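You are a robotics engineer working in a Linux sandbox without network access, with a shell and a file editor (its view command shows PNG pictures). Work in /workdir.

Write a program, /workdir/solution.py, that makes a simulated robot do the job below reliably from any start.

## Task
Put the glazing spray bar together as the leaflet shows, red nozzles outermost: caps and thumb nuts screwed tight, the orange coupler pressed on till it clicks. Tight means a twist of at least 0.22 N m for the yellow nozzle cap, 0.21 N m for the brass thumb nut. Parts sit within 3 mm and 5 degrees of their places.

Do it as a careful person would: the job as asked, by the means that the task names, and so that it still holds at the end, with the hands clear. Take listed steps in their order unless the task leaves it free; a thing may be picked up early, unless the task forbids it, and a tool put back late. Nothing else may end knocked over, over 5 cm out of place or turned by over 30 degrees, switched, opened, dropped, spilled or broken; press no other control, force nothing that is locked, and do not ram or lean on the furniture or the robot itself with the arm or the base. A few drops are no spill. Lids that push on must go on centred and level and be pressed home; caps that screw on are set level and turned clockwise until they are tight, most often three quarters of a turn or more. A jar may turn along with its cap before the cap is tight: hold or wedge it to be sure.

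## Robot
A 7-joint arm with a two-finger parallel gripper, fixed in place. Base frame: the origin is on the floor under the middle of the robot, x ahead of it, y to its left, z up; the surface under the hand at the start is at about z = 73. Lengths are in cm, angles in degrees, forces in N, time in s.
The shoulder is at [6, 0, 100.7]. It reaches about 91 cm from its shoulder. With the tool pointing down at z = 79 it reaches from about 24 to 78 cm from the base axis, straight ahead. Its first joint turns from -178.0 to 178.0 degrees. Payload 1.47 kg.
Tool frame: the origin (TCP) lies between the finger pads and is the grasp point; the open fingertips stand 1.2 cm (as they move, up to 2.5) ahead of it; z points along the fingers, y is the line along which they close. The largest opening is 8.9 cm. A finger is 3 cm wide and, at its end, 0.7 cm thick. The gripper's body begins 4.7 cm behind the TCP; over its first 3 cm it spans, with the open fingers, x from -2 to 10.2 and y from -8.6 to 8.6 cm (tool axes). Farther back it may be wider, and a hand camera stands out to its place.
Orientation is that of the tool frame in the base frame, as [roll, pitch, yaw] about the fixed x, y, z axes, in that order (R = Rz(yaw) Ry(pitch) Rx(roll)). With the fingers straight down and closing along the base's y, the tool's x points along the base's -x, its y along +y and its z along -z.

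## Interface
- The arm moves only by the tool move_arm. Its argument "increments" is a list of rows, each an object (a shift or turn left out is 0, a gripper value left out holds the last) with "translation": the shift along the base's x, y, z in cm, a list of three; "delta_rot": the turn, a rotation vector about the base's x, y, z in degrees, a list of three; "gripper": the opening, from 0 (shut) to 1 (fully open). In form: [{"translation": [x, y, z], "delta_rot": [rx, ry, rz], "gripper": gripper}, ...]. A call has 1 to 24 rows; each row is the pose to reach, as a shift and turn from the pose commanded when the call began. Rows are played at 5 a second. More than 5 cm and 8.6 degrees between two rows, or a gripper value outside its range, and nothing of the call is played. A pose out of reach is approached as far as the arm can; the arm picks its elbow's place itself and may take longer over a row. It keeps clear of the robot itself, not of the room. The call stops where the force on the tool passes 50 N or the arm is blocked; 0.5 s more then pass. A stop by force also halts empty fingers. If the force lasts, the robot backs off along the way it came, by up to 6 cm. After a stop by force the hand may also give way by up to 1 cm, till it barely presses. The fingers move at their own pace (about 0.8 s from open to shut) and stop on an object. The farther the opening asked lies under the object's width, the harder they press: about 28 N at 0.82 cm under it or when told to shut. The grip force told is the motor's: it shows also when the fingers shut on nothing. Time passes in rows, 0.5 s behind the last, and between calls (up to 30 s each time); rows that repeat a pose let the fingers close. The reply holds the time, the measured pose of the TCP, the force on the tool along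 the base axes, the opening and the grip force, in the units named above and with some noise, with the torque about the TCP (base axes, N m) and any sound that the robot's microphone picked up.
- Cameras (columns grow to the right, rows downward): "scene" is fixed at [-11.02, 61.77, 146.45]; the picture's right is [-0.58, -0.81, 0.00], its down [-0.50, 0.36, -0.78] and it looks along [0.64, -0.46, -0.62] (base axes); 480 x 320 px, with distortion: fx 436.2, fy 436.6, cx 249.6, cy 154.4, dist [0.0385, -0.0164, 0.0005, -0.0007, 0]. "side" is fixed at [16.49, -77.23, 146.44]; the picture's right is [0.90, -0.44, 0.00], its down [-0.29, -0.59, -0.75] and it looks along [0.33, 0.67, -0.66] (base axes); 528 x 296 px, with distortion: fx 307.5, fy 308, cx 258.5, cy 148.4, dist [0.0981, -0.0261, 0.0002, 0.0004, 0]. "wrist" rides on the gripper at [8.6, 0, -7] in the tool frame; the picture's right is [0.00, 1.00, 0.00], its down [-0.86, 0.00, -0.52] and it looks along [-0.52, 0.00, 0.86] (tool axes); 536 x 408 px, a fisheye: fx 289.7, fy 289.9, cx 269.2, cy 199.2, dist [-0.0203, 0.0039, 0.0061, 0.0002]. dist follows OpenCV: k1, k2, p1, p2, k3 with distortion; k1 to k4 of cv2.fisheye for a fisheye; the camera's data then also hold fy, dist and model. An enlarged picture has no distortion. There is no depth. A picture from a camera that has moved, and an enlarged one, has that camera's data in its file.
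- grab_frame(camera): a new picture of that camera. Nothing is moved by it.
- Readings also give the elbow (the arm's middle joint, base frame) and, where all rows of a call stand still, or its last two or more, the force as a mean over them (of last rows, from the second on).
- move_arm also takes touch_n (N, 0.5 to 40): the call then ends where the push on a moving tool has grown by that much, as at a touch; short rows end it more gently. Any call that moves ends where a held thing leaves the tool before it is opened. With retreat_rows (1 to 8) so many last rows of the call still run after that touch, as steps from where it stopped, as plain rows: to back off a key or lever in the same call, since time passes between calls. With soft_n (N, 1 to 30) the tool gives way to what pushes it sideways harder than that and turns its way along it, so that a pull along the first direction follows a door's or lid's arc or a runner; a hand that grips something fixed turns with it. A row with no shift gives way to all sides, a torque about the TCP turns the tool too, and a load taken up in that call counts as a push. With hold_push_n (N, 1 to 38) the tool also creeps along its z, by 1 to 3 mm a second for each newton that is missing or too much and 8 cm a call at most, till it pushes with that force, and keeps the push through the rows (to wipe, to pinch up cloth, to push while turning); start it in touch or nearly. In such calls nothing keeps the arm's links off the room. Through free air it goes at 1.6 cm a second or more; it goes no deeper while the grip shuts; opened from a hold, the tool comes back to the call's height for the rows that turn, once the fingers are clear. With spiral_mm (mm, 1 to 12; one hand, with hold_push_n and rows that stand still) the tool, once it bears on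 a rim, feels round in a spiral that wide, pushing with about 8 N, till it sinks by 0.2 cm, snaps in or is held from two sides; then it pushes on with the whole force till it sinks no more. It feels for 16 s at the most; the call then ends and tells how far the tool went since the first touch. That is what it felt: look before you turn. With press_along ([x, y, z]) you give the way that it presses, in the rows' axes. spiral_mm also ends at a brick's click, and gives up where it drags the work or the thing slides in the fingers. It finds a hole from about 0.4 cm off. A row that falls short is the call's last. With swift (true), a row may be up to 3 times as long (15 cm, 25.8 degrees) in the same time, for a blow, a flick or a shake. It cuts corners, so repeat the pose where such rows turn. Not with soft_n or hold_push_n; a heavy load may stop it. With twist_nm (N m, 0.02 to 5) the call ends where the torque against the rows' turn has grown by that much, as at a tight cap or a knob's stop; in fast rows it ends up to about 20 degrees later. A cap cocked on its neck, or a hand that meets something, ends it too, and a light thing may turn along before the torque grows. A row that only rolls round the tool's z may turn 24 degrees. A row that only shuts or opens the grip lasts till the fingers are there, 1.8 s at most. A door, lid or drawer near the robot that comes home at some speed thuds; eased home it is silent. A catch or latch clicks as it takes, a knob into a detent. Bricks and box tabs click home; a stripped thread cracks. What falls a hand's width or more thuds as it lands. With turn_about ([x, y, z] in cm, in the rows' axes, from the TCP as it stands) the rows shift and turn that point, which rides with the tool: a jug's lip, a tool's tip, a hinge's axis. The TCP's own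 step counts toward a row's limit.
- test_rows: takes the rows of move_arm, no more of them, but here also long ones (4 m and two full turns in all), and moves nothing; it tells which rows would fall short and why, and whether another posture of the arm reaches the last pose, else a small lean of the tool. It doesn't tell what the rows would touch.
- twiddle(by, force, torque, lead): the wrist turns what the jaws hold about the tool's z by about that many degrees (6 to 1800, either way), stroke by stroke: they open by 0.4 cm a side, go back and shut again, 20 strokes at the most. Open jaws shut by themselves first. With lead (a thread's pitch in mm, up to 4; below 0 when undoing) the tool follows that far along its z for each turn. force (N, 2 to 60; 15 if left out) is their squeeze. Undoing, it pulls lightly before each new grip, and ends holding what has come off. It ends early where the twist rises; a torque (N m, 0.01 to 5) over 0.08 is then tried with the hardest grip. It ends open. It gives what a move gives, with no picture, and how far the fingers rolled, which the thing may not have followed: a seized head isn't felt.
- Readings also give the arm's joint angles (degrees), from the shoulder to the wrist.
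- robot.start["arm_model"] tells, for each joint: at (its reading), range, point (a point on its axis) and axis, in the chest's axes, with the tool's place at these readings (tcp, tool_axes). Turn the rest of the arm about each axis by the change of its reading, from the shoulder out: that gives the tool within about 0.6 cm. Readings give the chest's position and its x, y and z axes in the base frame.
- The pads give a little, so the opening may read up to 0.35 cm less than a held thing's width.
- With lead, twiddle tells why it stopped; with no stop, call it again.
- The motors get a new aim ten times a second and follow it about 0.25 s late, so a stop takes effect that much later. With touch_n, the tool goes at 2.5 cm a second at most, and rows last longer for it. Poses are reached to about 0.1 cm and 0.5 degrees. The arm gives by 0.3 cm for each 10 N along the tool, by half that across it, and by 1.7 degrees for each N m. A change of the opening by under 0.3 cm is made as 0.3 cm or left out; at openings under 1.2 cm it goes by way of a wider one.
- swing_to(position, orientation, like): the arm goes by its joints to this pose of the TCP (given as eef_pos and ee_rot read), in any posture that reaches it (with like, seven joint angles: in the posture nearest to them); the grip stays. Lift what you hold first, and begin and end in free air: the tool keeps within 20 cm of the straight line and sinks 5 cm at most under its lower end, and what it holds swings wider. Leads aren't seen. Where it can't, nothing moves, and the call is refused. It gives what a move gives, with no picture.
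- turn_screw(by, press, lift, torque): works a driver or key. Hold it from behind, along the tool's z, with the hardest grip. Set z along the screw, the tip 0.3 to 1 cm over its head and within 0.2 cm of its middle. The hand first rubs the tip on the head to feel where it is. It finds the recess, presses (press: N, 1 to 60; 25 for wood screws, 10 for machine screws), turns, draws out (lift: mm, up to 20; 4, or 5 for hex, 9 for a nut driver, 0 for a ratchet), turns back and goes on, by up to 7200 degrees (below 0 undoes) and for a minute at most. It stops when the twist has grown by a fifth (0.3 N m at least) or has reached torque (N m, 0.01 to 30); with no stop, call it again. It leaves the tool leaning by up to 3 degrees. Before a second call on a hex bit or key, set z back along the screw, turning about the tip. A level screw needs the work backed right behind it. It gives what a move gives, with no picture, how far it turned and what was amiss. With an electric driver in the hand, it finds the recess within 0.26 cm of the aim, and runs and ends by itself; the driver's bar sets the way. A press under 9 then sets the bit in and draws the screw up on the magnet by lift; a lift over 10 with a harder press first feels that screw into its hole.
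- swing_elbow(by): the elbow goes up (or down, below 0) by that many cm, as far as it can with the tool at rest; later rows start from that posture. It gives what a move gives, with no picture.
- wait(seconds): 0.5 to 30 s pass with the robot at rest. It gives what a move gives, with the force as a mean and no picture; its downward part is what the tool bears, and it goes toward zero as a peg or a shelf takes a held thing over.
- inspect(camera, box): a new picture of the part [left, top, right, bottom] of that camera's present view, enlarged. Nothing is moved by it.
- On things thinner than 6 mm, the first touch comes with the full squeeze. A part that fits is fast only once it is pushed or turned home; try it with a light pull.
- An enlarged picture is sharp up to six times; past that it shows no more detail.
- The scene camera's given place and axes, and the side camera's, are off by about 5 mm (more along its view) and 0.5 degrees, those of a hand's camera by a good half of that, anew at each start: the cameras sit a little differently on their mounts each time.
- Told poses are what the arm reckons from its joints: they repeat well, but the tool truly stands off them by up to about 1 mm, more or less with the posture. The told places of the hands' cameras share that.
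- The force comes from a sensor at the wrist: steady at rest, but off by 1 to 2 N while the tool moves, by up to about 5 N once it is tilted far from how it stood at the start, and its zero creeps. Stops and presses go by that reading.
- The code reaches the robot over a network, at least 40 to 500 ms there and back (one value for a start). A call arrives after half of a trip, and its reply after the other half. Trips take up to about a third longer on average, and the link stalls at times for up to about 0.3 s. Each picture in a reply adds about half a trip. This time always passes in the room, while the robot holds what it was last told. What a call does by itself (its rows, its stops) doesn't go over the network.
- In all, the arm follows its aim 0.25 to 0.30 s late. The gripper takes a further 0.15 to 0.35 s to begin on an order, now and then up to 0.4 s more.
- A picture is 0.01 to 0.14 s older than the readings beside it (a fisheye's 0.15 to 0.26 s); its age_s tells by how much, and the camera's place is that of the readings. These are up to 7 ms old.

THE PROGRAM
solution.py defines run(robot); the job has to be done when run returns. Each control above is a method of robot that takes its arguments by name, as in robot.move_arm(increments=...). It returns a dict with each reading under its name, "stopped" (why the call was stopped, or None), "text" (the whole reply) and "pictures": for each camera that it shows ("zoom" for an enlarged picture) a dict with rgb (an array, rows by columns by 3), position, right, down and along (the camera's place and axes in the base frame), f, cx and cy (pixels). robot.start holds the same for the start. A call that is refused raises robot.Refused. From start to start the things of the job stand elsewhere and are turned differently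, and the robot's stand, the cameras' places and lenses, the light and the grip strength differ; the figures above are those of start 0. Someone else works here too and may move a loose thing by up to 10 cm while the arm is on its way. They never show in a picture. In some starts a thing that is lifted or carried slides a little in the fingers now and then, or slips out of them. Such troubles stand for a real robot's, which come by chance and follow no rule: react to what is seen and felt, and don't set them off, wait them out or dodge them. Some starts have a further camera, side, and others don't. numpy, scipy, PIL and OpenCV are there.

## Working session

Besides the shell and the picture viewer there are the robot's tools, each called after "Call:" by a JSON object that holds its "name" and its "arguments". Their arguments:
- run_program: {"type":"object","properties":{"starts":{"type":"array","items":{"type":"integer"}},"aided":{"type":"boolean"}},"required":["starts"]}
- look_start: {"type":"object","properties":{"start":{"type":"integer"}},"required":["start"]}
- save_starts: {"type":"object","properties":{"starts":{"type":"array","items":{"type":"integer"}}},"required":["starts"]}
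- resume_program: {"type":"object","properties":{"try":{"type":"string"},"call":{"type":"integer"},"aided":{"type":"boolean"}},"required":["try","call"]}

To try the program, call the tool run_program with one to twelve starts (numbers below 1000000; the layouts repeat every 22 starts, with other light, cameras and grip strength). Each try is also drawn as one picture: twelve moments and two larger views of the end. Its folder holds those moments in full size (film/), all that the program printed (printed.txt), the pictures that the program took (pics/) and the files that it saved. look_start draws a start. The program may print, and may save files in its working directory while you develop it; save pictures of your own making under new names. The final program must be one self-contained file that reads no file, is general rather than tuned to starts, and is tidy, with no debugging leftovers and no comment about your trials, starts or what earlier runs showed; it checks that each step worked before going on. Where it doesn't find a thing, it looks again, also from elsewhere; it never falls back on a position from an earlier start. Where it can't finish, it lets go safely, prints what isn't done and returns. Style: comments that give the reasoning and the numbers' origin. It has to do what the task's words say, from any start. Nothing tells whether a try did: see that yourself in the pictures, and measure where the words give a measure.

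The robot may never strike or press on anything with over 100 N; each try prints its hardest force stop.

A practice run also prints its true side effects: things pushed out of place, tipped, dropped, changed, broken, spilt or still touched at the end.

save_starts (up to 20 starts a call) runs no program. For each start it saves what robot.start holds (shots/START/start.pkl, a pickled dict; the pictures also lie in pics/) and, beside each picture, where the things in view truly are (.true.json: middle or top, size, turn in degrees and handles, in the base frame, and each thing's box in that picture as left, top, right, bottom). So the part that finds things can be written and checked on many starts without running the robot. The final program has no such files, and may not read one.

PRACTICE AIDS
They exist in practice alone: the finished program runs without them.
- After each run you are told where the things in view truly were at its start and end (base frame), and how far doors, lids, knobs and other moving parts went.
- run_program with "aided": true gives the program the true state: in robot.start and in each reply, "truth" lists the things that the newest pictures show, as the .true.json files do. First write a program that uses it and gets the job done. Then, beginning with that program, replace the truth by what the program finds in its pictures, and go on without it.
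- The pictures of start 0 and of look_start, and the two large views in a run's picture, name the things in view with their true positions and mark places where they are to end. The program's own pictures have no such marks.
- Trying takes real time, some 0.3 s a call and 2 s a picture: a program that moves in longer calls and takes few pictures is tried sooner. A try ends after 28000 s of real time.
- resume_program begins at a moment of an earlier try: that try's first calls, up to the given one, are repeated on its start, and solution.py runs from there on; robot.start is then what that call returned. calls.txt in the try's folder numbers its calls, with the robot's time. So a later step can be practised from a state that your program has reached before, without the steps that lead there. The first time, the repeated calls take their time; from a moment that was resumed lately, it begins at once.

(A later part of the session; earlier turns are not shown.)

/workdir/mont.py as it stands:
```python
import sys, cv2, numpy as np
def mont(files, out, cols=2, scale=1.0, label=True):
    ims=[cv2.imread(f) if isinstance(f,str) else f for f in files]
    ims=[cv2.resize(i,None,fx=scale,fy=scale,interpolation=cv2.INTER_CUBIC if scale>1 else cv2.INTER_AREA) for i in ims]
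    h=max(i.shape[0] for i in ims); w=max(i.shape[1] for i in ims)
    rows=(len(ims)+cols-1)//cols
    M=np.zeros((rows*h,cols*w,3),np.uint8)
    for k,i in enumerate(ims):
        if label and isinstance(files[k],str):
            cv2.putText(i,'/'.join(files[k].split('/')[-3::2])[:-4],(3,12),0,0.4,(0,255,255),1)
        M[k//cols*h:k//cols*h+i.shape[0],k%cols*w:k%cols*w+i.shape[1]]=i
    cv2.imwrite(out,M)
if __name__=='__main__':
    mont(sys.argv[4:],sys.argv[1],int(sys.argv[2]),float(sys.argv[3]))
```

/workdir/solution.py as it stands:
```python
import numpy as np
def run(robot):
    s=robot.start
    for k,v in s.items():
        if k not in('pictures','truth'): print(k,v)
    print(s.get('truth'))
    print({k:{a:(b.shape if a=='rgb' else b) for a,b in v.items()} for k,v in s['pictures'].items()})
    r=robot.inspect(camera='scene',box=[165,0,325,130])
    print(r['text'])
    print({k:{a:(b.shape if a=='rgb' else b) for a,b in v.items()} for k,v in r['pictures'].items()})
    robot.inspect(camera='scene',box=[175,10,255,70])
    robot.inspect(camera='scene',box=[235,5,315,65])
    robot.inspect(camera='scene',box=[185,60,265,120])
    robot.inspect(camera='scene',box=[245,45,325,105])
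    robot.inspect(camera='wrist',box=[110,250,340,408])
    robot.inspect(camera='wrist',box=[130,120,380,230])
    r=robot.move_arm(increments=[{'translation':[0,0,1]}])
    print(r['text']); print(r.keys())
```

View /workdir/tmp/a.png

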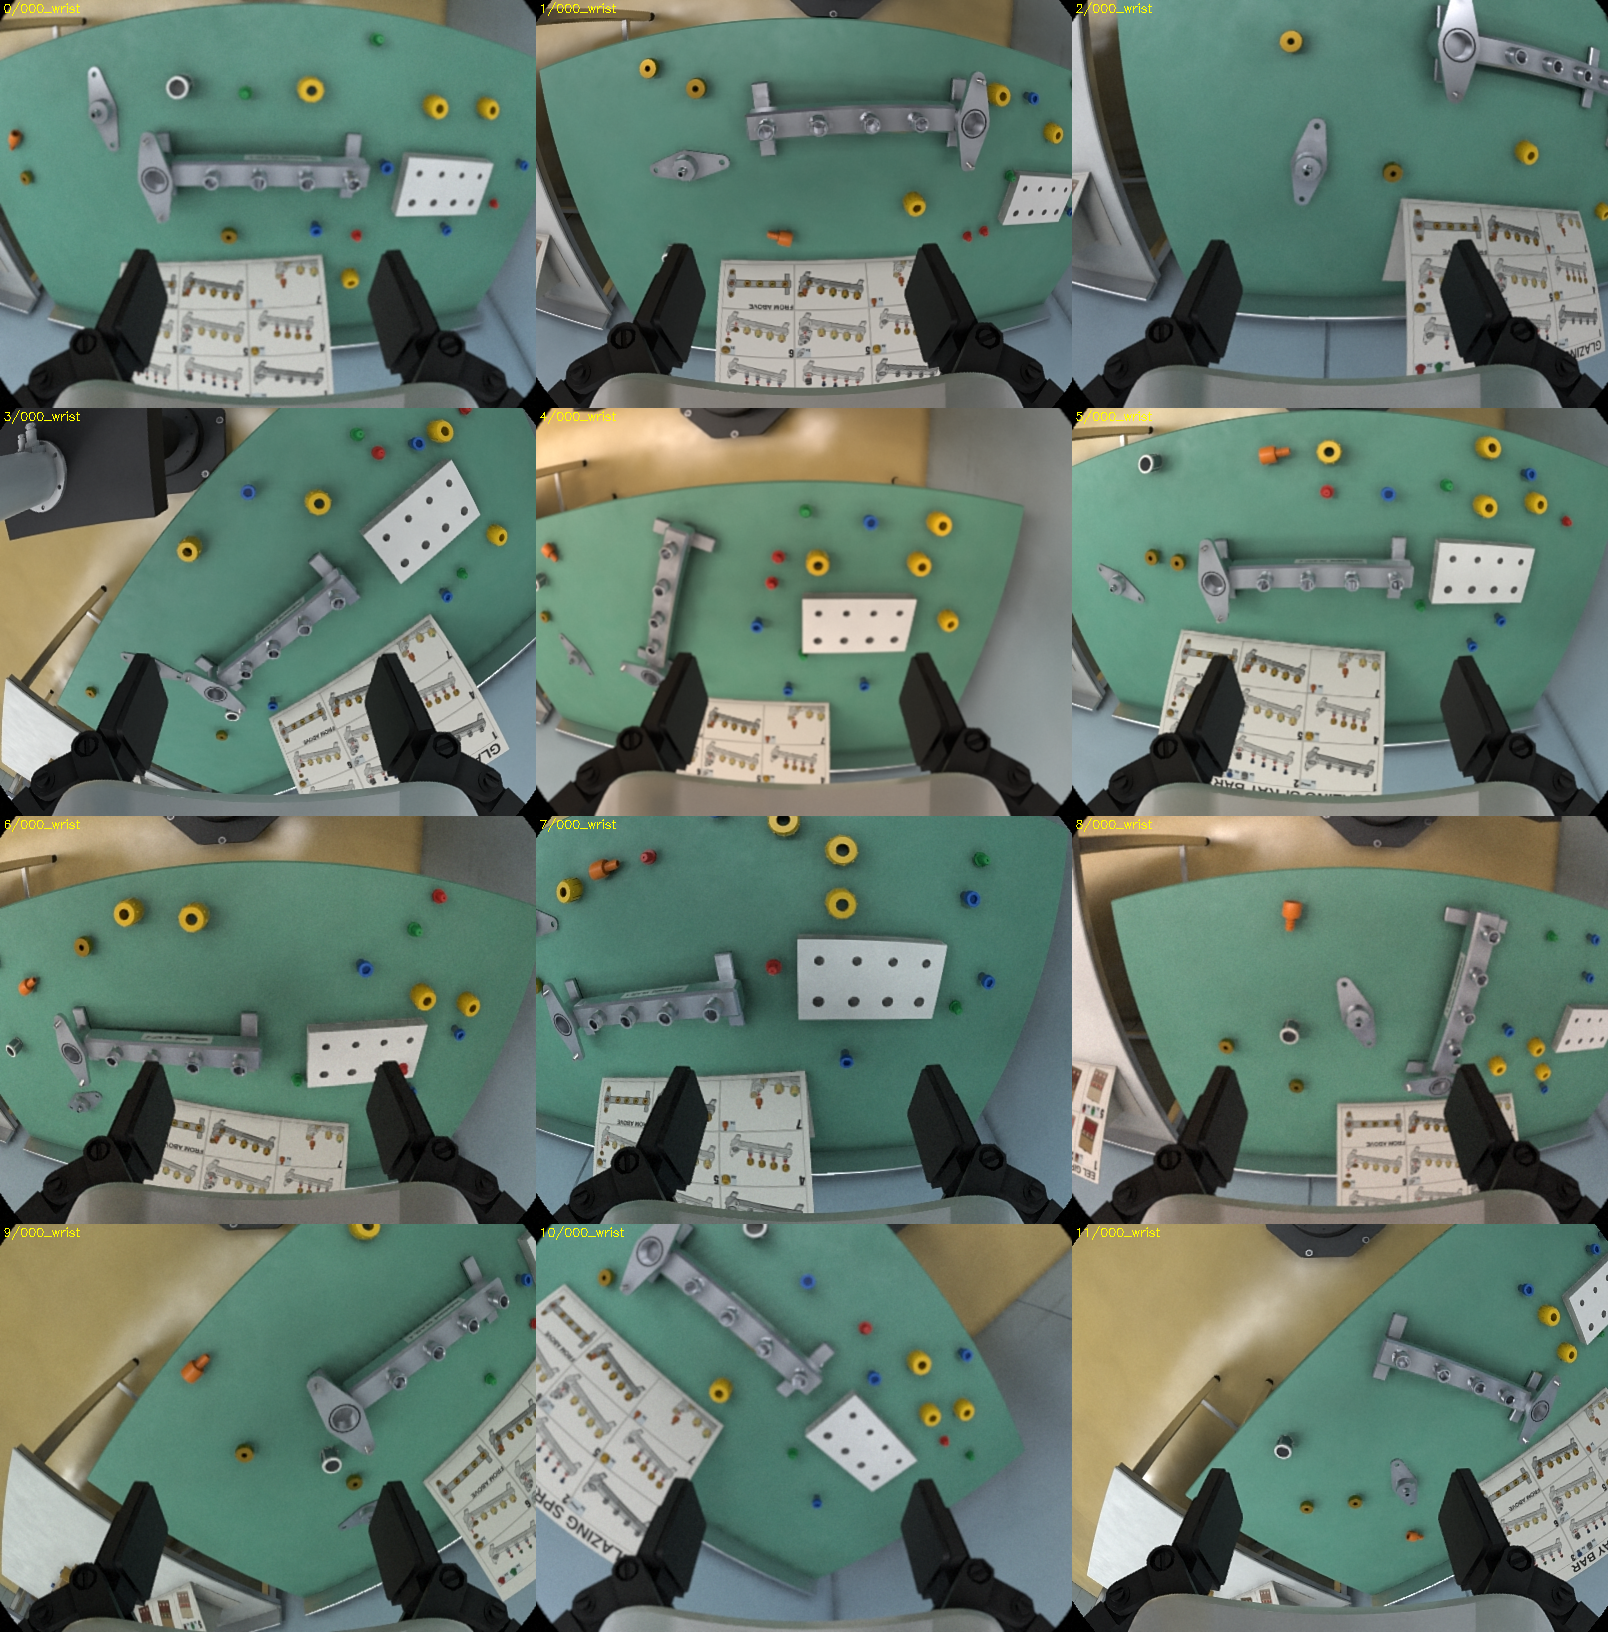

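View /workdir/tmp/b.png

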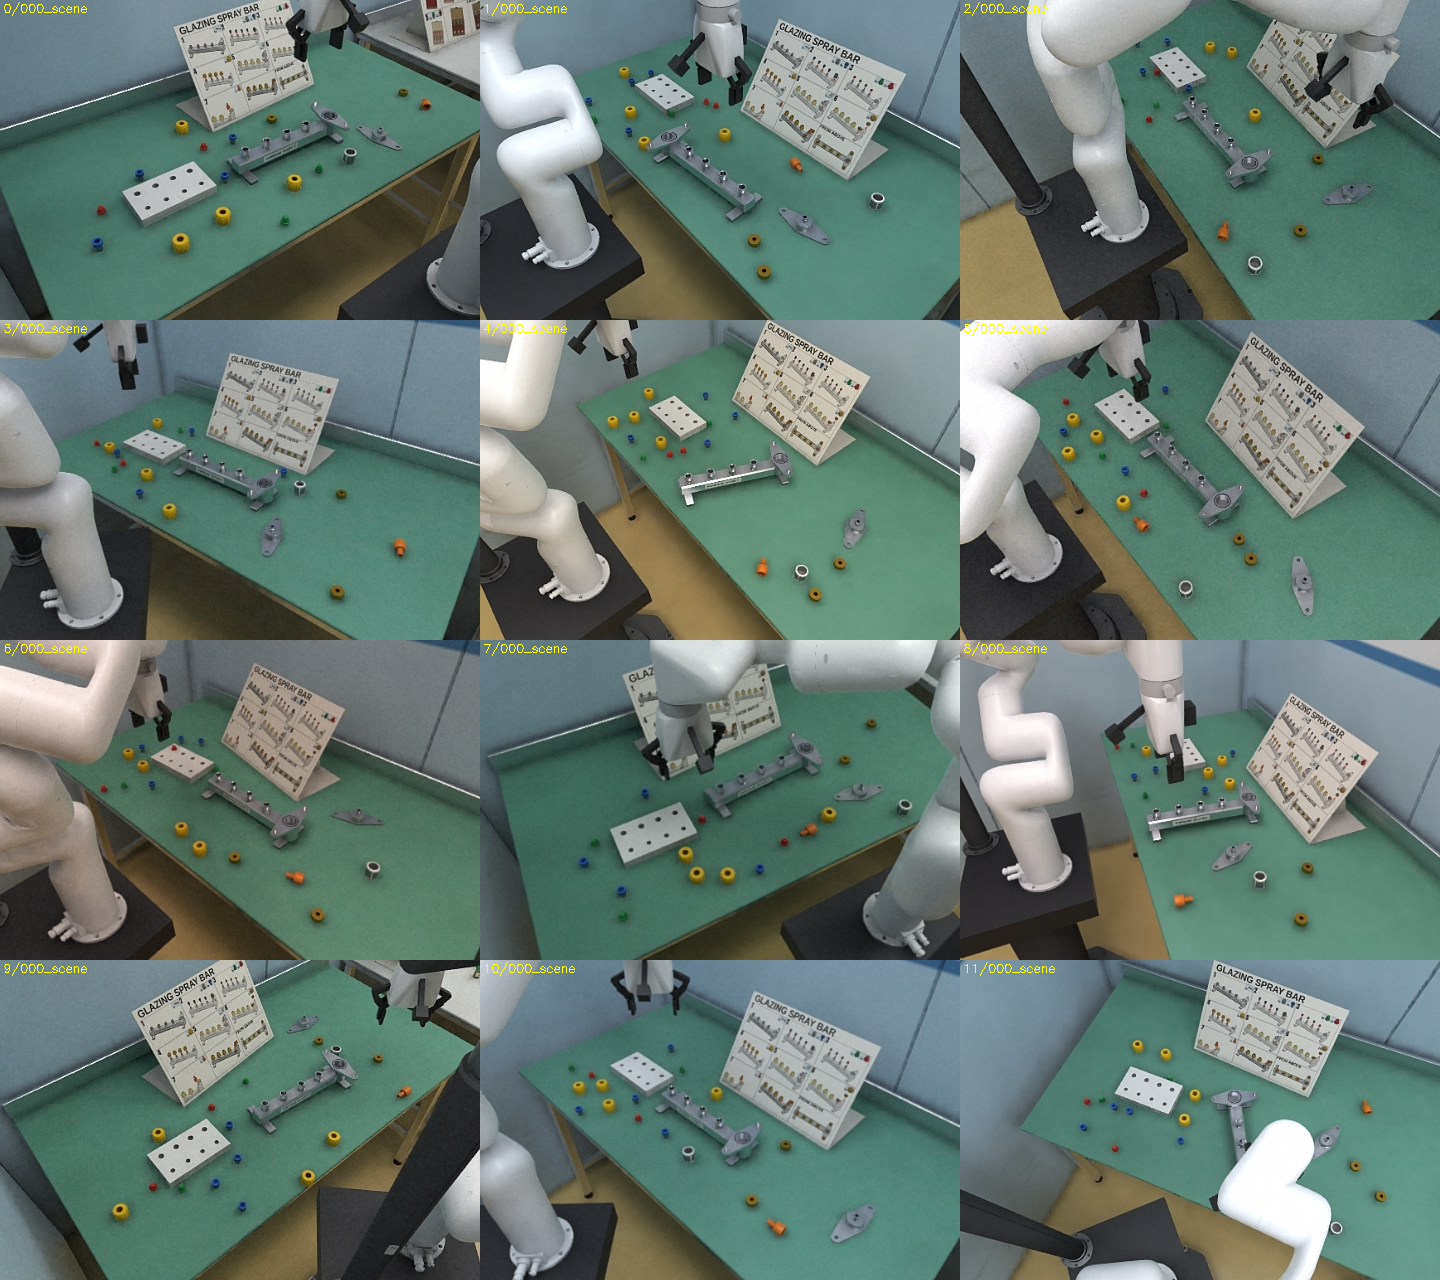

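```bash
cd /workdir; mkdir -p dev
cat > dev/base.py <<'E'
import numpy as np, cv2, pickle
from scipy.spatial.transform import Rotation as Rot
def rot_of(r): return Rot.from_euler('xyz', r['ee_rot'], degrees=True).as_matrix()
def down(yaw, tilt=0.0):
    """tool x (camera side) points along base heading yaw; tilt>0 leans the fingertips away from the camera side"""
    c,s=np.cos(np.radians(yaw)),np.sin(np.radians(yaw))
    R=np.array([[c,s,0],[s,-c,0],[0,0,-1.]])
    return R@Rot.from_euler('y',-tilt,degrees=True).as_matrix()
class Arm:
    def __init__(s,robot):
        s.robot=robot; s.r=robot.start; s.p=np.array(s.r['eef_pos']); s.R=rot_of(s.r); s.log=[]
    def take(s,r):
        s.r=r; s.p=np.array(r['eef_pos']); s.R=rot_of(r); return r
    def rows(s,p,R,step=4.5,astep=8.,grip=None):
        d=np.array(p,float)-s.p; w=Rot.from_matrix(R@s.R.T).as_rotvec(degrees=True)
        n=int(max(1,np.ceil(np.linalg.norm(d)/step),np.ceil(np.linalg.norm(w)/astep)))
        rows=[{'translation':list(d*k/n),'delta_rot':list(w*k/n)} for k in range(1,n+1)]
        if grip is not None:
            for q in rows:q['gripper']=grip
        return rows
    def go(s,p,R=None,step=4.5,grip=None,**kw):
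        R=s.R if R is None else R
        while True:
            rows=s.rows(p,R,step,grip=grip)
            r=s.take(s.robot.move_arm(increments=rows[:24],**kw))
            if len(rows)<=24 or r['stopped']: return r
    def grip(s,w):
        return s.take(s.robot.move_arm(increments=[{'gripper':w/8.9}]))
    def keep(s,tag,r,k):
        pic=dict(r['pictures'][k]); pic.update(tag=tag,p=s.p.copy(),R=s.R.copy(),joints=s.r['joint angles'],truth=r.get('truth'),width=s.r['grip_width']); s.log.append(pic); return pic
    def frame(s,tag=''):
        s.full=s.keep(tag,s.robot.grab_frame(camera='wrist'),'wrist'); return s.full
    def zoom(s,X,half,tag=''):
        c=s.p+s.R@np.array([8.6,0,-7]); d=s.R.T@(np.array(X)-c)
        v=np.array([d[1],d@[-.857,0,-.516],d@[-.516,0,.857]]); th=np.arctan2(np.hypot(v[0],v[1]),v[2])
        u=np.array([269,199])+290*th*v[:2]/max(1e-9,np.hypot(v[0],v[1])); h=290*half/np.linalg.norm(d)
        box=[int(max(0,u[0]-h*1.31)),int(max(0,u[1]-h)),int(min(536,u[0]+h*1.31)),int(min(408,u[1]+h))]
        r=s.robot.inspect(camera='wrist',box=box); pic=s.keep(tag,r,'zoom'); pic['box']=box; print(tag,box,r['text'],pic['f'],pic['cx'],pic['cy']); return pic
    def save(s): pickle.dump(s.log,open('log.pkl','wb'))
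E
cat dev/base.py - > solution.py <<'E'
def run(robot):
    a=Arm(robot)
    def side(X,yaw,tag,half=2.5,dz=4.0,back=0.):
        R=down(yaw); p=np.array(X,float)+[0,0,dz]+R[:,0]*back
        a.go([a.p[0],a.p[1],90]); a.go([p[0],p[1],90],R); r=a.go(p,R)
        print(tag,p,r['eef_pos'],r['ee_rot'],r['stopped'],r['joint angles'])
        a.zoom(X,half,tag)
    side([46.2,7.3,74.4],180,'cap',3); a.frame('capfull'); print([t['name'] for t in a.log[-1]['truth']])
    side([46.9,-1.6,74.2],180,'green',2,3)
    side([45.3,-10.6,74.7],180,'filter',3)
    side([47.8,-24.8,74.7],180,'cover',7,6); a.zoom([47.8,-24.8,75.2],3,'coverz')
    side([58.8,-48.5,73.9],180,'nut',2.2,3); print([t['name'] for t in a.log[-1]['truth']]); a.frame('nutfull'); print(a.log[-1]['truth'])
    side([57.7,-14.5,78.5],180,'housing',7,6); a.zoom([57.7,-14.5,78.5],3,'housingz'); a.zoom([51.7,-14.4,79.5],2,'stud')
    side([58,8,78.5],180,'port',2.,3); a.frame('portfull')
    side([70.3,36.4,74.3],180,'strainer',2.,3)
    side([64.9,48.3,74.0],180,'red',2.,3)
    a.save()
E
```

```text
(no output)
```

Call:
{"name": "run_program", "arguments": {"starts": [0], "aided": true}}

```text
start 0: the program ran to its end; ended at 44 s after 42 calls; force stops 0; side effects: none; picture: runs/003_start0/film.png
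truly, at the start (base frame, cm): steel spray bar middle [57.9, -0.5, 76.8], turned -91.0 degrees; blue strainer middle [70.3, 36.4, 74.3], turned 7.0 degrees; red nozzle middle [71.6, 17.5, 74.0], turned -19.0 degrees; blue strainer middle [57.4, 19.9, 74.3], turned -125.0 degrees; green nozzle middle [38.3, 16.5, 74.2], turned 154.0 degrees; blue strainer middle [55.3, 52.4, 74.3], turned 43.0 degrees; green nozzle middle [46.9, -1.6, 74.2], turned 128.0 degrees; blue strainer middle [69.4, 9.6, 74.3], turned -125.0 degrees; red nozzle middle [64.9, 48.3, 74.0], turned -91.0 degrees; white filter middle [45.3, -10.6, 74.7], turned 99.0 degrees; filter cover middle [47.8, -24.8, 74.7], turned -84.0 degrees; yellow nozzle cap middle [45.8, 38.4, 74.4], turned -18.0 degrees; yellow nozzle cap middle [46.2, 7.3, 74.4], turned 161.0 degrees; yellow nozzle cap middle [47.1, 27.2, 74.4], turned 74.0 degrees; yellow nozzle cap middle [82.4, 18.1, 74.4], turned 37.0 degrees; brass thumb nut middle [58.8, -48.5, 73.9], turned -142.0 degrees
truly, at the end (base frame, cm): steel spray bar middle [57.9, -0.5, 76.8], turned -91.0 degrees; blue strainer middle [70.3, 36.4, 74.3], turned 7.0 degrees; red nozzle middle [71.6, 17.5, 74.0], turned -19.0 degrees; blue strainer middle [57.4, 19.9, 74.3], turned -125.0 degrees; green nozzle middle [38.3, 16.5, 74.2], turned 154.0 degrees; blue strainer middle [55.3, 52.4, 74.3], turned 43.0 degrees; green nozzle middle [46.9, -1.6, 74.2], turned 128.0 degrees; blue strainer middle [69.4, 9.6, 74.3], turned -125.0 degrees; red nozzle middle [64.9, 48.3, 74.0], turned -91.0 degrees; white filter middle [45.3, -10.6, 74.7], turned 99.0 degrees; filter cover middle [47.8, -24.8, 74.7], turned -84.0 degrees; yellow nozzle cap middle [45.8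, 38.4, 74.4], turned -18.0 degrees; yellow nozzle cap middle [46.2, 7.3, 74.4], turned 161.0 degrees; yellow nozzle cap middle [47.1, 27.2, 74.4], turned 74.0 degrees; yellow nozzle cap middle [82.4, 18.1, 74.4], turned 37.0 degrees; brass thumb nut middle [58.8, -48.5, 73.9], turned -142.0 degrees
 [55.3, 52.4, 74.3], 'size': [2.0, 2.0, 2.7], 'yaw': 43.0, 'tilt': 0, 'foot_top_z': [73.0, 75.7]}, {'name': 'green nozzle', 'centre': [46.9, -1.6, 74.2], 'size': [2.0, 2.0, 2.4], 'yaw': 128.0, 'tilt': 0, 'foot_top_z': [73.0, 75.4]}, {'name': 'blue strainer', 'centre': [69.4, 9.6, 74.3], 'size': [2.0, 2.0, 2.7], 'yaw': -125.0, 'tilt': 0, 'foot_top_z': [73.0, 75.7]}, {'name': 'red nozzle', 'centre': [64.9, 48.3, 74.0], 'size': [2.0, 2.0, 2.1], 'yaw': -91.0, 'tilt': 0, 'foot_top_z': [73.0, 75.1]}, {'name': 'white filter', 'centre': [45.3, -10.6, 74.7], 'size': [3.1, 3.1, 3.4], 'yaw': 99.0, 'tilt': 0, 'foot_top_z': [73.0, 76.4]}, {'name': 'filter cover', 'centre': [47.8, -24.8, 74.7], 'size': [5.4, 14.6, 3.4], 'yaw': -84.0, 'tilt': 0, 'foot_top_z': [73.0, 76.3]}, {'name': 'yellow nozzle cap', 'centre': [45.8, 38.4, 74.4], 'size': [3.6, 3.4, 2.8], 'yaw': -18.0, 'tilt': 0, 'foot_top_z': [73.0, 75.8]}, {'name': 'yellow nozzle cap', 'centre': [46.2, 7.3, 74.4], 'size': [3.6, 3.4, 2.8], 'yaw': 161.0, 'tilt': 0, 'foot_top_z': [73.0, 75.8]}, {'name': 'yellow nozzle cap', 'centre': [47.1, 27.2, 74.4], 'size': [3.6, 3.4, 2.8], 'yaw': 74.0, 'tilt': 0, 'foot_top_z': [73.0, 75.8]}, {'name': 'yellow nozzle cap', 'centre': [82.4, 18.1, 74.4], 'size': [3.6, 3.4, 2.8], 'yaw': 37.0, 'tilt': 0, 'foot_top_z': [73.0, 75.8]}, {'name': 'brass thumb nut', 'centre': [58.8, -48.5, 73.9], 'size': [3.0, 3.0, 1.8], 'yaw': -142.0, 'tilt': 0, 'foot_top_z': [73.0, 74.8]}]
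housing [ 57.7 -14.5  84.5] [57.68, -14.55, 84.54] [179.7, 0.3, -179.9] None [104.2, -93.7, -75.2, 104.6, -89.8, 104.9, -151.7]
housing [99, 80, 439, 340] 1.24 times; it has an f, cx and cy of its own 359.6 268.2 247.9
housingz [196, 155, 342, 266] 3.52 times; it has an f, cx and cy of its own 1019.6 268.5 225.4
stud [210, 56, 334, 150] 3.87 times; it has an f, cx and cy of its own 1121.4 255.1 673.6
port [58.   8.  81.5] [58.0, 8.17, 81.5] [-179.7, 0.2, 179.9] None [126.0, -92.5, -80.5, 108.3, -89.7, 99.9, -125.8]
port [207, 203, 323, 291] 4.39 times; it has an f, cx and cy of its own 1271.2 288.0 47.1
strainer [70.3 36.4 77.3] [67.23, 29.62, 89.77] [179.9, 0.2, 179.9] None [175.4, -75.3, -91.0, 53.6, -77.6, 97.7, -130.2]
strainer [315, 158, 373, 202] 6.90 times; it has an f, cx and cy of its own 1999.6 -270.0 407.7
red [64.9 48.3 77. ] [67.13, 29.83, 89.72] [179.9, 0.2, 179.9] None [175.6, -75.3, -91.0, 53.6, -77.6, 97.7, -130.0]
red [438, 112, 488, 151] 5.67 times; it has an f, cx and cy of its own 1643.1 -1104.3 751.9
```

```bash
cd /workdir; cut -c1-250 runs/003_start0/printed.txt | head -30; ls runs/003_start0 runs/003_start0/pics | grep -v json | tr '\n' ' '; python3 - <<'E'
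import pickle,cv2,glob
from mont import mont
L=pickle.load(open(glob.glob('runs/003_start0/**/log.pkl',recursive=True)[0],'rb'))
ims=[]
for p in L:
    if p['tag'] in('strainer','red','nutfull','portfull'): continue
    im=cv2.cvtColor(p['rgb'],cv2.COLOR_RGB2BGR); cv2.putText(im,p['tag'],(3,14),0,.5,(0,255,255)); ims.append(im)
mont(ims,'tmp/a.png',3,1)
E
```

```text
cap [46.2  7.3 78.4] [46.15, 7.34, 78.44] [179.8, 0.0, 180.0] None [113.3, -35.1, -104.8, 138.0, -51.4, 44.9, -133.0]
cap [186, 172, 349, 296] 3.06 times; it has an f, cx and cy of its own 887.7 273.6 151.4
['steel spray bar', 'blue strainer', 'red nozzle', 'blue strainer', 'green nozzle', 'blue strainer', 'green nozzle', 'blue strainer', 'red nozzle', 'white filter', 'filter cover', 'yellow nozzle cap', 'yellow nozzle cap', 'yellow nozzle cap', 'yellow
green [46.9 -1.6 77.2] [46.88, -1.63, 77.2] [-179.8, -0.3, 180.0] None [102.0, -40.2, -106.0, 136.9, -57.7, 47.6, -141.6]
green [212, 204, 327, 292] 4.42 times; it has an f, cx and cy of its own 1280.9 266.3 41.4
filter [ 45.3 -10.6  78.7] [45.3, -10.53, 78.7] [-179.8, -0.3, 180.0] None [85.0, -43.7, -100.2, 136.9, -59.2, 52.6, -153.2]
filter [186, 172, 349, 296] 3.06 times; it has an f, cx and cy of its own 887.7 273.6 151.4
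cover [ 47.8 -24.8  80.7] [47.77, -24.72, 80.7] [-179.9, -0.1, 180.0] None [80.8, -54.5, -101.8, 119.5, -62.0, 64.6, -169.9]
cover [97, 81, 438, 341] 1.23 times; it has an f, cx and cy of its own 357.5 271.4 246.0
coverz [192, 159, 342, 274] 3.40 times; it has an f, cx and cy of its own 985.6 276.1 204.6
nut [ 58.8 -48.5  76.9] [51.94, -33.82, 89.89] [-179.9, -0.2, 179.6] None [91.6, -89.2, -70.3, 92.4, -88.4, 109.8, -175.2]
nut [102, 193, 155, 233] 6.90 times; it has an f, cx and cy of its own 1999.6 1345.2 159.2
['steel spray bar', 'blue strainer', 'red nozzle', 'blue strainer', 'green nozzle', 'blue strainer', 'green nozzle', 'blue strainer', 'red nozzle', 'white filter', 'filter cover', 'yellow nozzle cap', 'yellow nozzle cap', 'yellow nozzle cap', 'yellow
[{'name': 'steel spray bar', 'centre': [57.9, -0.5, 76.8], 'size': [33.6, 14.2, 7.7], 'yaw': -91.0, 'tilt': 0, 'foot_top_z': [73.0, 80.7]}, {'name': 'blue strainer', 'centre': [70.3, 36.4, 74.3], 'size': [2.0, 2.0, 2.7], 'yaw': 7.0, 'tilt': 0, 'foot_
housing [ 57.7 -14.5  84.5] [57.68, -14.55, 84.54] [179.7, 0.3, -179.9] None [104.2, -93.7, -75.2, 104.6, -89.8, 104.9, -151.7]
housing [99, 80, 439, 340] 1.24 times; it has an f, cx and cy of its own 359.6 268.2 247.9
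housingz [196, 155, 342, 266] 3.52 times; it has an f, cx and cy of its own 1019.6 268.5 225.4
stud [210, 56, 334, 150] 3.87 times; it has an f, cx and cy of its own 1121.4 255.1 673.6
port [58.   8.  81.5] [58.0, 8.17, 81.5] [-179.7, 0.2, 179.9] None [126.0, -92.5, -80.5, 108.3, -89.7, 99.9, -125.8]
port [207, 203, 323, 291] 4.39 times; it has an f, cx and cy of its own 1271.2 288.0 47.1
strainer [70.3 36.4 77.3] [67.23, 29.62, 89.77] [179.9, 0.2, 179.9] None [175.4, -75.3, -91.0, 53.6, -77.6, 97.7, -130.2]
strainer [315, 158, 373, 202] 6.90 times; it has an f, cx and cy of its own 1999.6 -270.0 407.7
red [64.9 48.3 77. ] [67.13, 29.83, 89.72] [179.9, 0.2, 179.9] None [175.6, -75.3, -91.0, 53.6, -77.6, 97.7, -130.0]
red [438, 112, 488, 151] 5.67 times; it has an f, cx and cy of its own 1643.1 -1104.3 751.9
runs/003_start0: calls.txt film film.png log.pkl pics printed.txt solution.py  runs/003_start0/pics: 000_scene.png 000_side.png 000_wrist.png 004_zoom.png 005_wrist.png 010_zoom.png 015_zoom.png 020_zoom.png 021_zoom.png 025_zoom.png 027_wrist.png 031_zoom.png 032_zoom.png 034_zoom.png 039_zoom.png 040_wrist.png 045_zoom.png 049_zoom.png 
```

View /workdir/tmp/a.png

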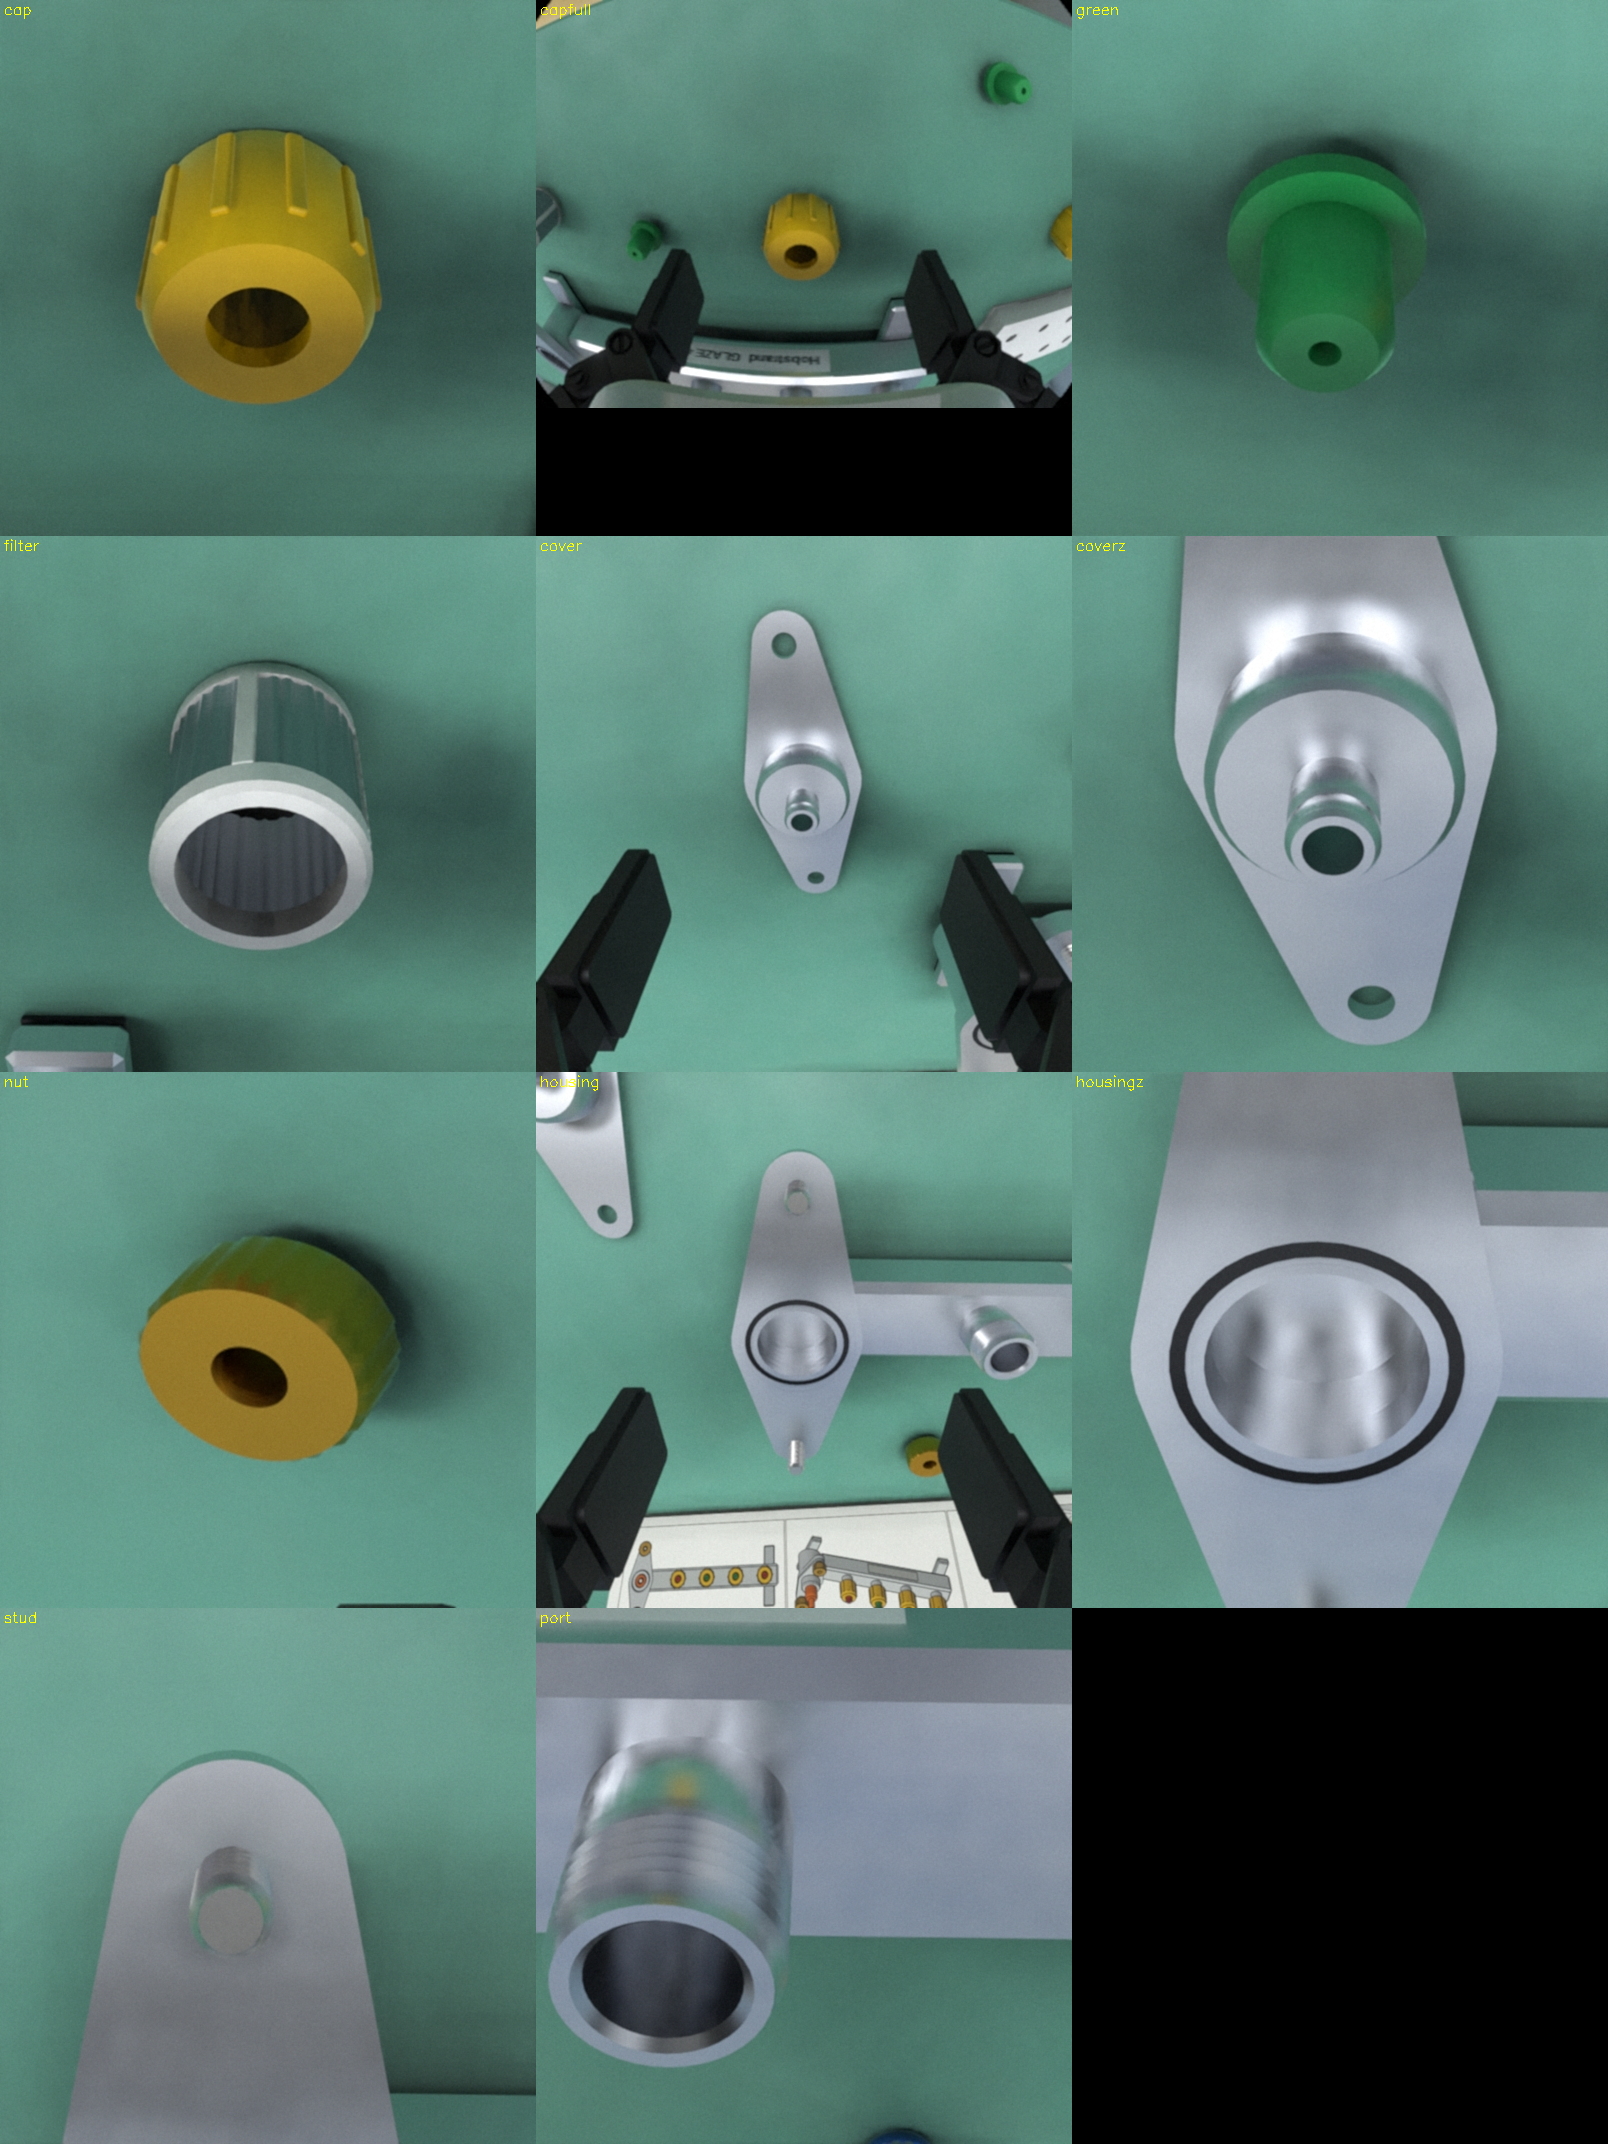

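```bash
cd /workdir; cat >> dev/base.py <<'E'
def wrap(a): return (a+180)%360-180
def azim(p): return np.degrees(np.arctan2(p[1],p[0]-6))
def roll_of(p,R):
    sw=Rot.align_vectors([[0,0,-1]],[R[:,2]])[0].as_matrix(); x=sw@R[:,0]
    return wrap(np.degrees(np.arctan2(x[1],x[0]))-azim(p))
def fly(a,p,R,grip=None,roll0=None,**kw):
    p=np.array(p,float); p0=a.p.copy(); R0=a.R.copy()
    r0=roll_of(p0,R0) if roll0 is None else roll0; r1=roll_of(p,R)
    S0=Rot.from_matrix(R0@down(azim(p0)+r0).T).as_rotvec(); S1=Rot.from_matrix(R@down(azim(p)+r1).T).as_rotvec()
    def at(t):
        q=p0+(p-p0)*t
        return q,Rot.from_rotvec(S0+(S1-S0)*t).as_matrix()@down(azim(q)+r0+(r1-r0)*t)
    n=1
    while True:
        P=[at(k/n) for k in range(n+1)]
        if all(np.linalg.norm(u[0]-v[0])<4.6 and Rot.from_matrix(u[1]@v[1].T).magnitude()<np.radians(7.8) for u,v in zip(P,P[1:])): break
        n+=1
    P=P[1:]
    for i in range(0,n,20):
        rows=[{'translation':list(q-a.p),'delta_rot':list(Rot.from_matrix(Q@a.R.T).as_rotvec(degrees=True))} for q,Q in P[i:i+20]]
        if grip is not None:
            for q in rows:q['gripper']=grip
        r=a.take(a.robot.move_arm(increments=rows,**kw))
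    return r
def show(tag,r): print(tag,r['clock'],r['eef_pos'],r['ee_rot'],r['stopped'],r['joint angles'],r['force'],r['grip_width'])
def home(a):
    j7=a.r['joint angles'][6]; r0=roll_of(a.p,a.R)
    if r0*j7>0: r0-=360*np.sign(r0)
    show('roll',fly(a,a.p,down(azim(a.p)+np.sign(r0)*90),roll0=r0))
    r=a.take(a.robot.swing_elbow(by=25)); show('elbow',r); print(r['text'])
E
cat dev/base.py - > solution.py <<'E'
def run(robot):
    a=Arm(robot); home(a)
    def side(X,roll,tag,half=2.5,dz=4.0,tilt=0,high=90):
        R=down(azim(X)+roll,tilt); p=np.array(X,float)-dz*R[:,2]
        fly(a,[a.p[0],a.p[1],max(high,a.p[2])],a.R); fly(a,[p[0],p[1],max(high,p[2])],R); r=fly(a,p,R)
        show(tag,r); a.zoom(X,half,tag)
    ring=[57.7,-14.5,78.5]
    for ro in (140,70,0,-70,-140): side(ring,ro,'ring',3,6,high=84)
    for ro,dz,t in ((-140,16,0),(-90,16,-25),(90,16,-25),(90,10,20)): side(ring,ro,'ring',3,dz,t,high=84)
    a.frame('barfull')
    for y in (-5.5,0.2,6.2,12.2):
        side([58,y,79.3],140,'port',2.5,4,high=84); 
    for y in (12.2,6.2,0.2,-5.5):
        side([58,y,79.3],-120,'port',2.5,4,high=84); 
    for ro in (-120,120):
        side([51.7,-14.4,80],ro,'stud',2,4,high=84)
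        side([63.7,-14.6,80],ro,'stud',2,4,high=84)
    side([47.8,-24.8,75.2],90,'cover',3,5,20); side([47.8,-24.8,75.2],-90,'cover',8,10,0)
    side([58.8,-48.5,73.9],90,'nut',2.2,5,30); a.frame('nutfull')
    side([45.3,-10.6,74.7],140,'filter',2.6,5,25)
    side([46.2,7.3,74.4],140,'cap',2.6,5,28)
    side([38.3,16.5,74.2],140,'green',2,5,30)
    side([55.3,52.4,74.3],130,'strainer',2.,5,30)
    side([55.3,52.4,74.3],130,'strainer',2.,4,0)
    side([71.6,17.5,74.0],130,'red',2.,5,20)
    fly(a,a.p+[0,0,10],a.R)
    X=np.array([36,0,82.]); R=down(90); fly(a,[36,0,90],R); fly(a,X,R)
    for w in (8.9,7,5,3.5,2,1.2,0):
        fly(a,[36,0,76.2],R); a.grip(w)
        r=a.take(robot.move_arm(increments=[{'translation':[0,0,-0.1*k]} for k in range(1,25)],touch_n=3)); show('touch %.1f'%w,r); 
        if w==0: print(r['text'])
        r=a.take(robot.wait(seconds=0.5)); show('   rest',r)
    fly(a,[36,0,82],R); a.frame('shut'); a.grip(2.0); a.frame('w2'); a.zoom(a.p+[0,0,-1.5],3,'w2z')
    a.save()
E
```

```text
(no output)
```

Call:
{"name": "run_program", "arguments": {"starts": [0]}}

```text
start 0: the program ran to its end; ended at 227 s after 165 calls; force stops 0; side effects: none; picture: runs/004_start0/film.png
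truly, at the start (base frame, cm): steel spray bar middle [57.9, -0.5, 76.8], turned -91.0 degrees; blue strainer middle [70.3, 36.4, 74.3], turned 7.0 degrees; red nozzle middle [71.6, 17.5, 74.0], turned -19.0 degrees; blue strainer middle [57.4, 19.9, 74.3], turned -125.0 degrees; green nozzle middle [38.3, 16.5, 74.2], turned 154.0 degrees; blue strainer middle [55.3, 52.4, 74.3], turned 43.0 degrees; green nozzle middle [46.9, -1.6, 74.2], turned 128.0 degrees; blue strainer middle [69.4, 9.6, 74.3], turned -125.0 degrees; red nozzle middle [64.9, 48.3, 74.0], turned -91.0 degrees; white filter middle [45.3, -10.6, 74.7], turned 99.0 degrees; filter cover middle [47.8, -24.8, 74.7], turned -84.0 degrees; yellow nozzle cap middle [45.8, 38.4, 74.4], turned -18.0 degrees; yellow nozzle cap middle [46.2, 7.3, 74.4], turned 161.0 degrees; yellow nozzle cap middle [47.1, 27.2, 74.4], turned 74.0 degrees; yellow nozzle cap middle [82.4, 18.1, 74.4], turned 37.0 degrees; brass thumb nut middle [58.8, -48.5, 73.9], turned -142.0 degrees
truly, at the end (base frame, cm): steel spray bar middle [57.9, -0.5, 76.8], turned -91.0 degrees; blue strainer middle [70.3, 36.4, 74.3], turned 7.0 degrees; red nozzle middle [71.6, 17.5, 74.0], turned -19.0 degrees; blue strainer middle [57.4, 19.9, 74.3], turned -125.0 degrees; green nozzle middle [38.3, 16.5, 74.2], turned 154.0 degrees; blue strainer middle [55.3, 52.4, 74.3], turned 43.0 degrees; green nozzle middle [46.9, -1.6, 74.2], turned 128.0 degrees; blue strainer middle [69.4, 9.6, 74.3], turned -125.0 degrees; red nozzle middle [64.9, 48.3, 74.0], turned -91.0 degrees; white filter middle [45.3, -10.6, 74.7], turned 99.0 degrees; filter cover middle [47.8, -24.8, 74.7], turned -84.0 degrees; yellow nozzle cap middle [45.8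, 38.4, 74.4], turned -18.0 degrees; yellow nozzle cap middle [46.2, 7.3, 74.4], turned 161.0 degrees; yellow nozzle cap middle [47.1, 27.2, 74.4], turned 74.0 degrees; yellow nozzle cap middle [82.4, 18.1, 74.4], turned 37.0 degrees; brass thumb nut middle [58.8, -48.5, 73.9], turned -142.0 degrees
ose now lies on the row's line, as far along as the tool got [29.5, -1.8, -30.4, 163.7, -3.6, 17.8, -87.4] [0.1, 0.1, 0.5] 5.0
   rest 197.6 [36.0, -0.05, 75.24] [179.9, 0.2, 90.0] None [29.5, -1.8, -30.4, 163.7, -3.6, 17.8, -87.4] [0.3, 0.0, 0.2] 5.0
touch 3.5 202.9 [35.98, -0.03, 75.44] [180.0, -0.5, 90.0] stopped in row 10: the force on the tool changed by as much as was asked; the commanded pose now lies on the row's line, as far along as the tool got [29.6, -2.3, -30.6, 163.6, -2.2, 18.4, -88.9] [0.5, 0.1, 0.3] 3.48
   rest 204.1 [35.98, -0.03, 75.44] [180.0, -0.5, 90.0] None [29.6, -2.4, -30.6, 163.6, -2.2, 18.4, -89.0] [0.3, -0.1, 0.1] 3.48
touch 2.0 209.3 [36.01, 0.07, 75.49] [179.9, 0.2, 90.0] stopped in row 9: the force on the tool changed by as much as was asked; the commanded pose now lies on the row's line, as far along as the tool got [29.2, -2.5, -30.0, 163.6, -4.5, 18.4, -86.6] [0.6, -0.3, 1.3] 2.0
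   rest 210.6 [36.01, 0.07, 75.49] [179.9, 0.2, 90.0] None [29.2, -2.5, -30.0, 163.6, -4.5, 18.4, -86.6] [0.7, -0.4, 1.2] 2.0
touch 1.2 215.5 [36.02, -0.04, 75.48] [-179.7, -0.1, 90.0] stopped in row 10: the force on the tool changed by as much as was asked; the commanded pose now lies on the row's line, as far along as the tool got [29.2, -2.3, -30.2, 163.3, -3.2, 19.0, -87.9] [0.2, -0.1, 0.5] 1.2
   rest 216.7 [36.01, -0.04, 75.48] [-179.7, -0.1, 90.0] None [29.3, -2.3, -30.2, 163.3, -3.2, 19.0, -87.9] [0.2, -0.1, 0.1] 1.2
touch 0.0 222.1 [36.01, 0.02, 75.4] [179.9, 0.2, 90.1] stopped in row 10: the force on the tool changed by as much as was asked; the commanded pose now lies on the row's line, as far along as the tool got [29.1, -2.2, -30.0, 163.6, -4.1, 18.2, -87.0] [0.3, -0.1, 0.0] 0.0
clock: 222.1
eef_pos: [36.01, 0.02, 75.4]
ee_rot: [179.9, 0.2, 90.1]
force: [0.3, -0.1, 0.0]
wrist_torque: [0.02, 0.03, 0.01]
grip_width: 0.0
grip_force: 23.2
joint angles: [29.1, -2.2, -30.0, 163.6, -4.1, 18.2, -87.0]
elbow: [10.3, -0.6, 130.2]
joints allow a turn about the tool's z of: [260.0, -90.0]
chest position: [0.01, 0.01, 100.71]
chest axes: [[1.0, 0.0, 0.0], [0.0, 1.0, 0.0], [0.0, 0.0, 1.0]]
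stopped in row 10: the force on the tool changed by as much as was asked; the commanded pose now lies on the row's line, as far along as the tool got
   rest 223.4 [36.02, 0.01, 75.41] [179.9, 0.2, 90.1] None [29.1, -2.2, -30.0, 163.6, -4.2, 18.2, -87.0] [0.3, -0.1, 0.0] 0.0
w2z [174, 199, 363, 343] 2.47 times; it has an f, cx and cy of its own 716.7 270.1 64.3
```

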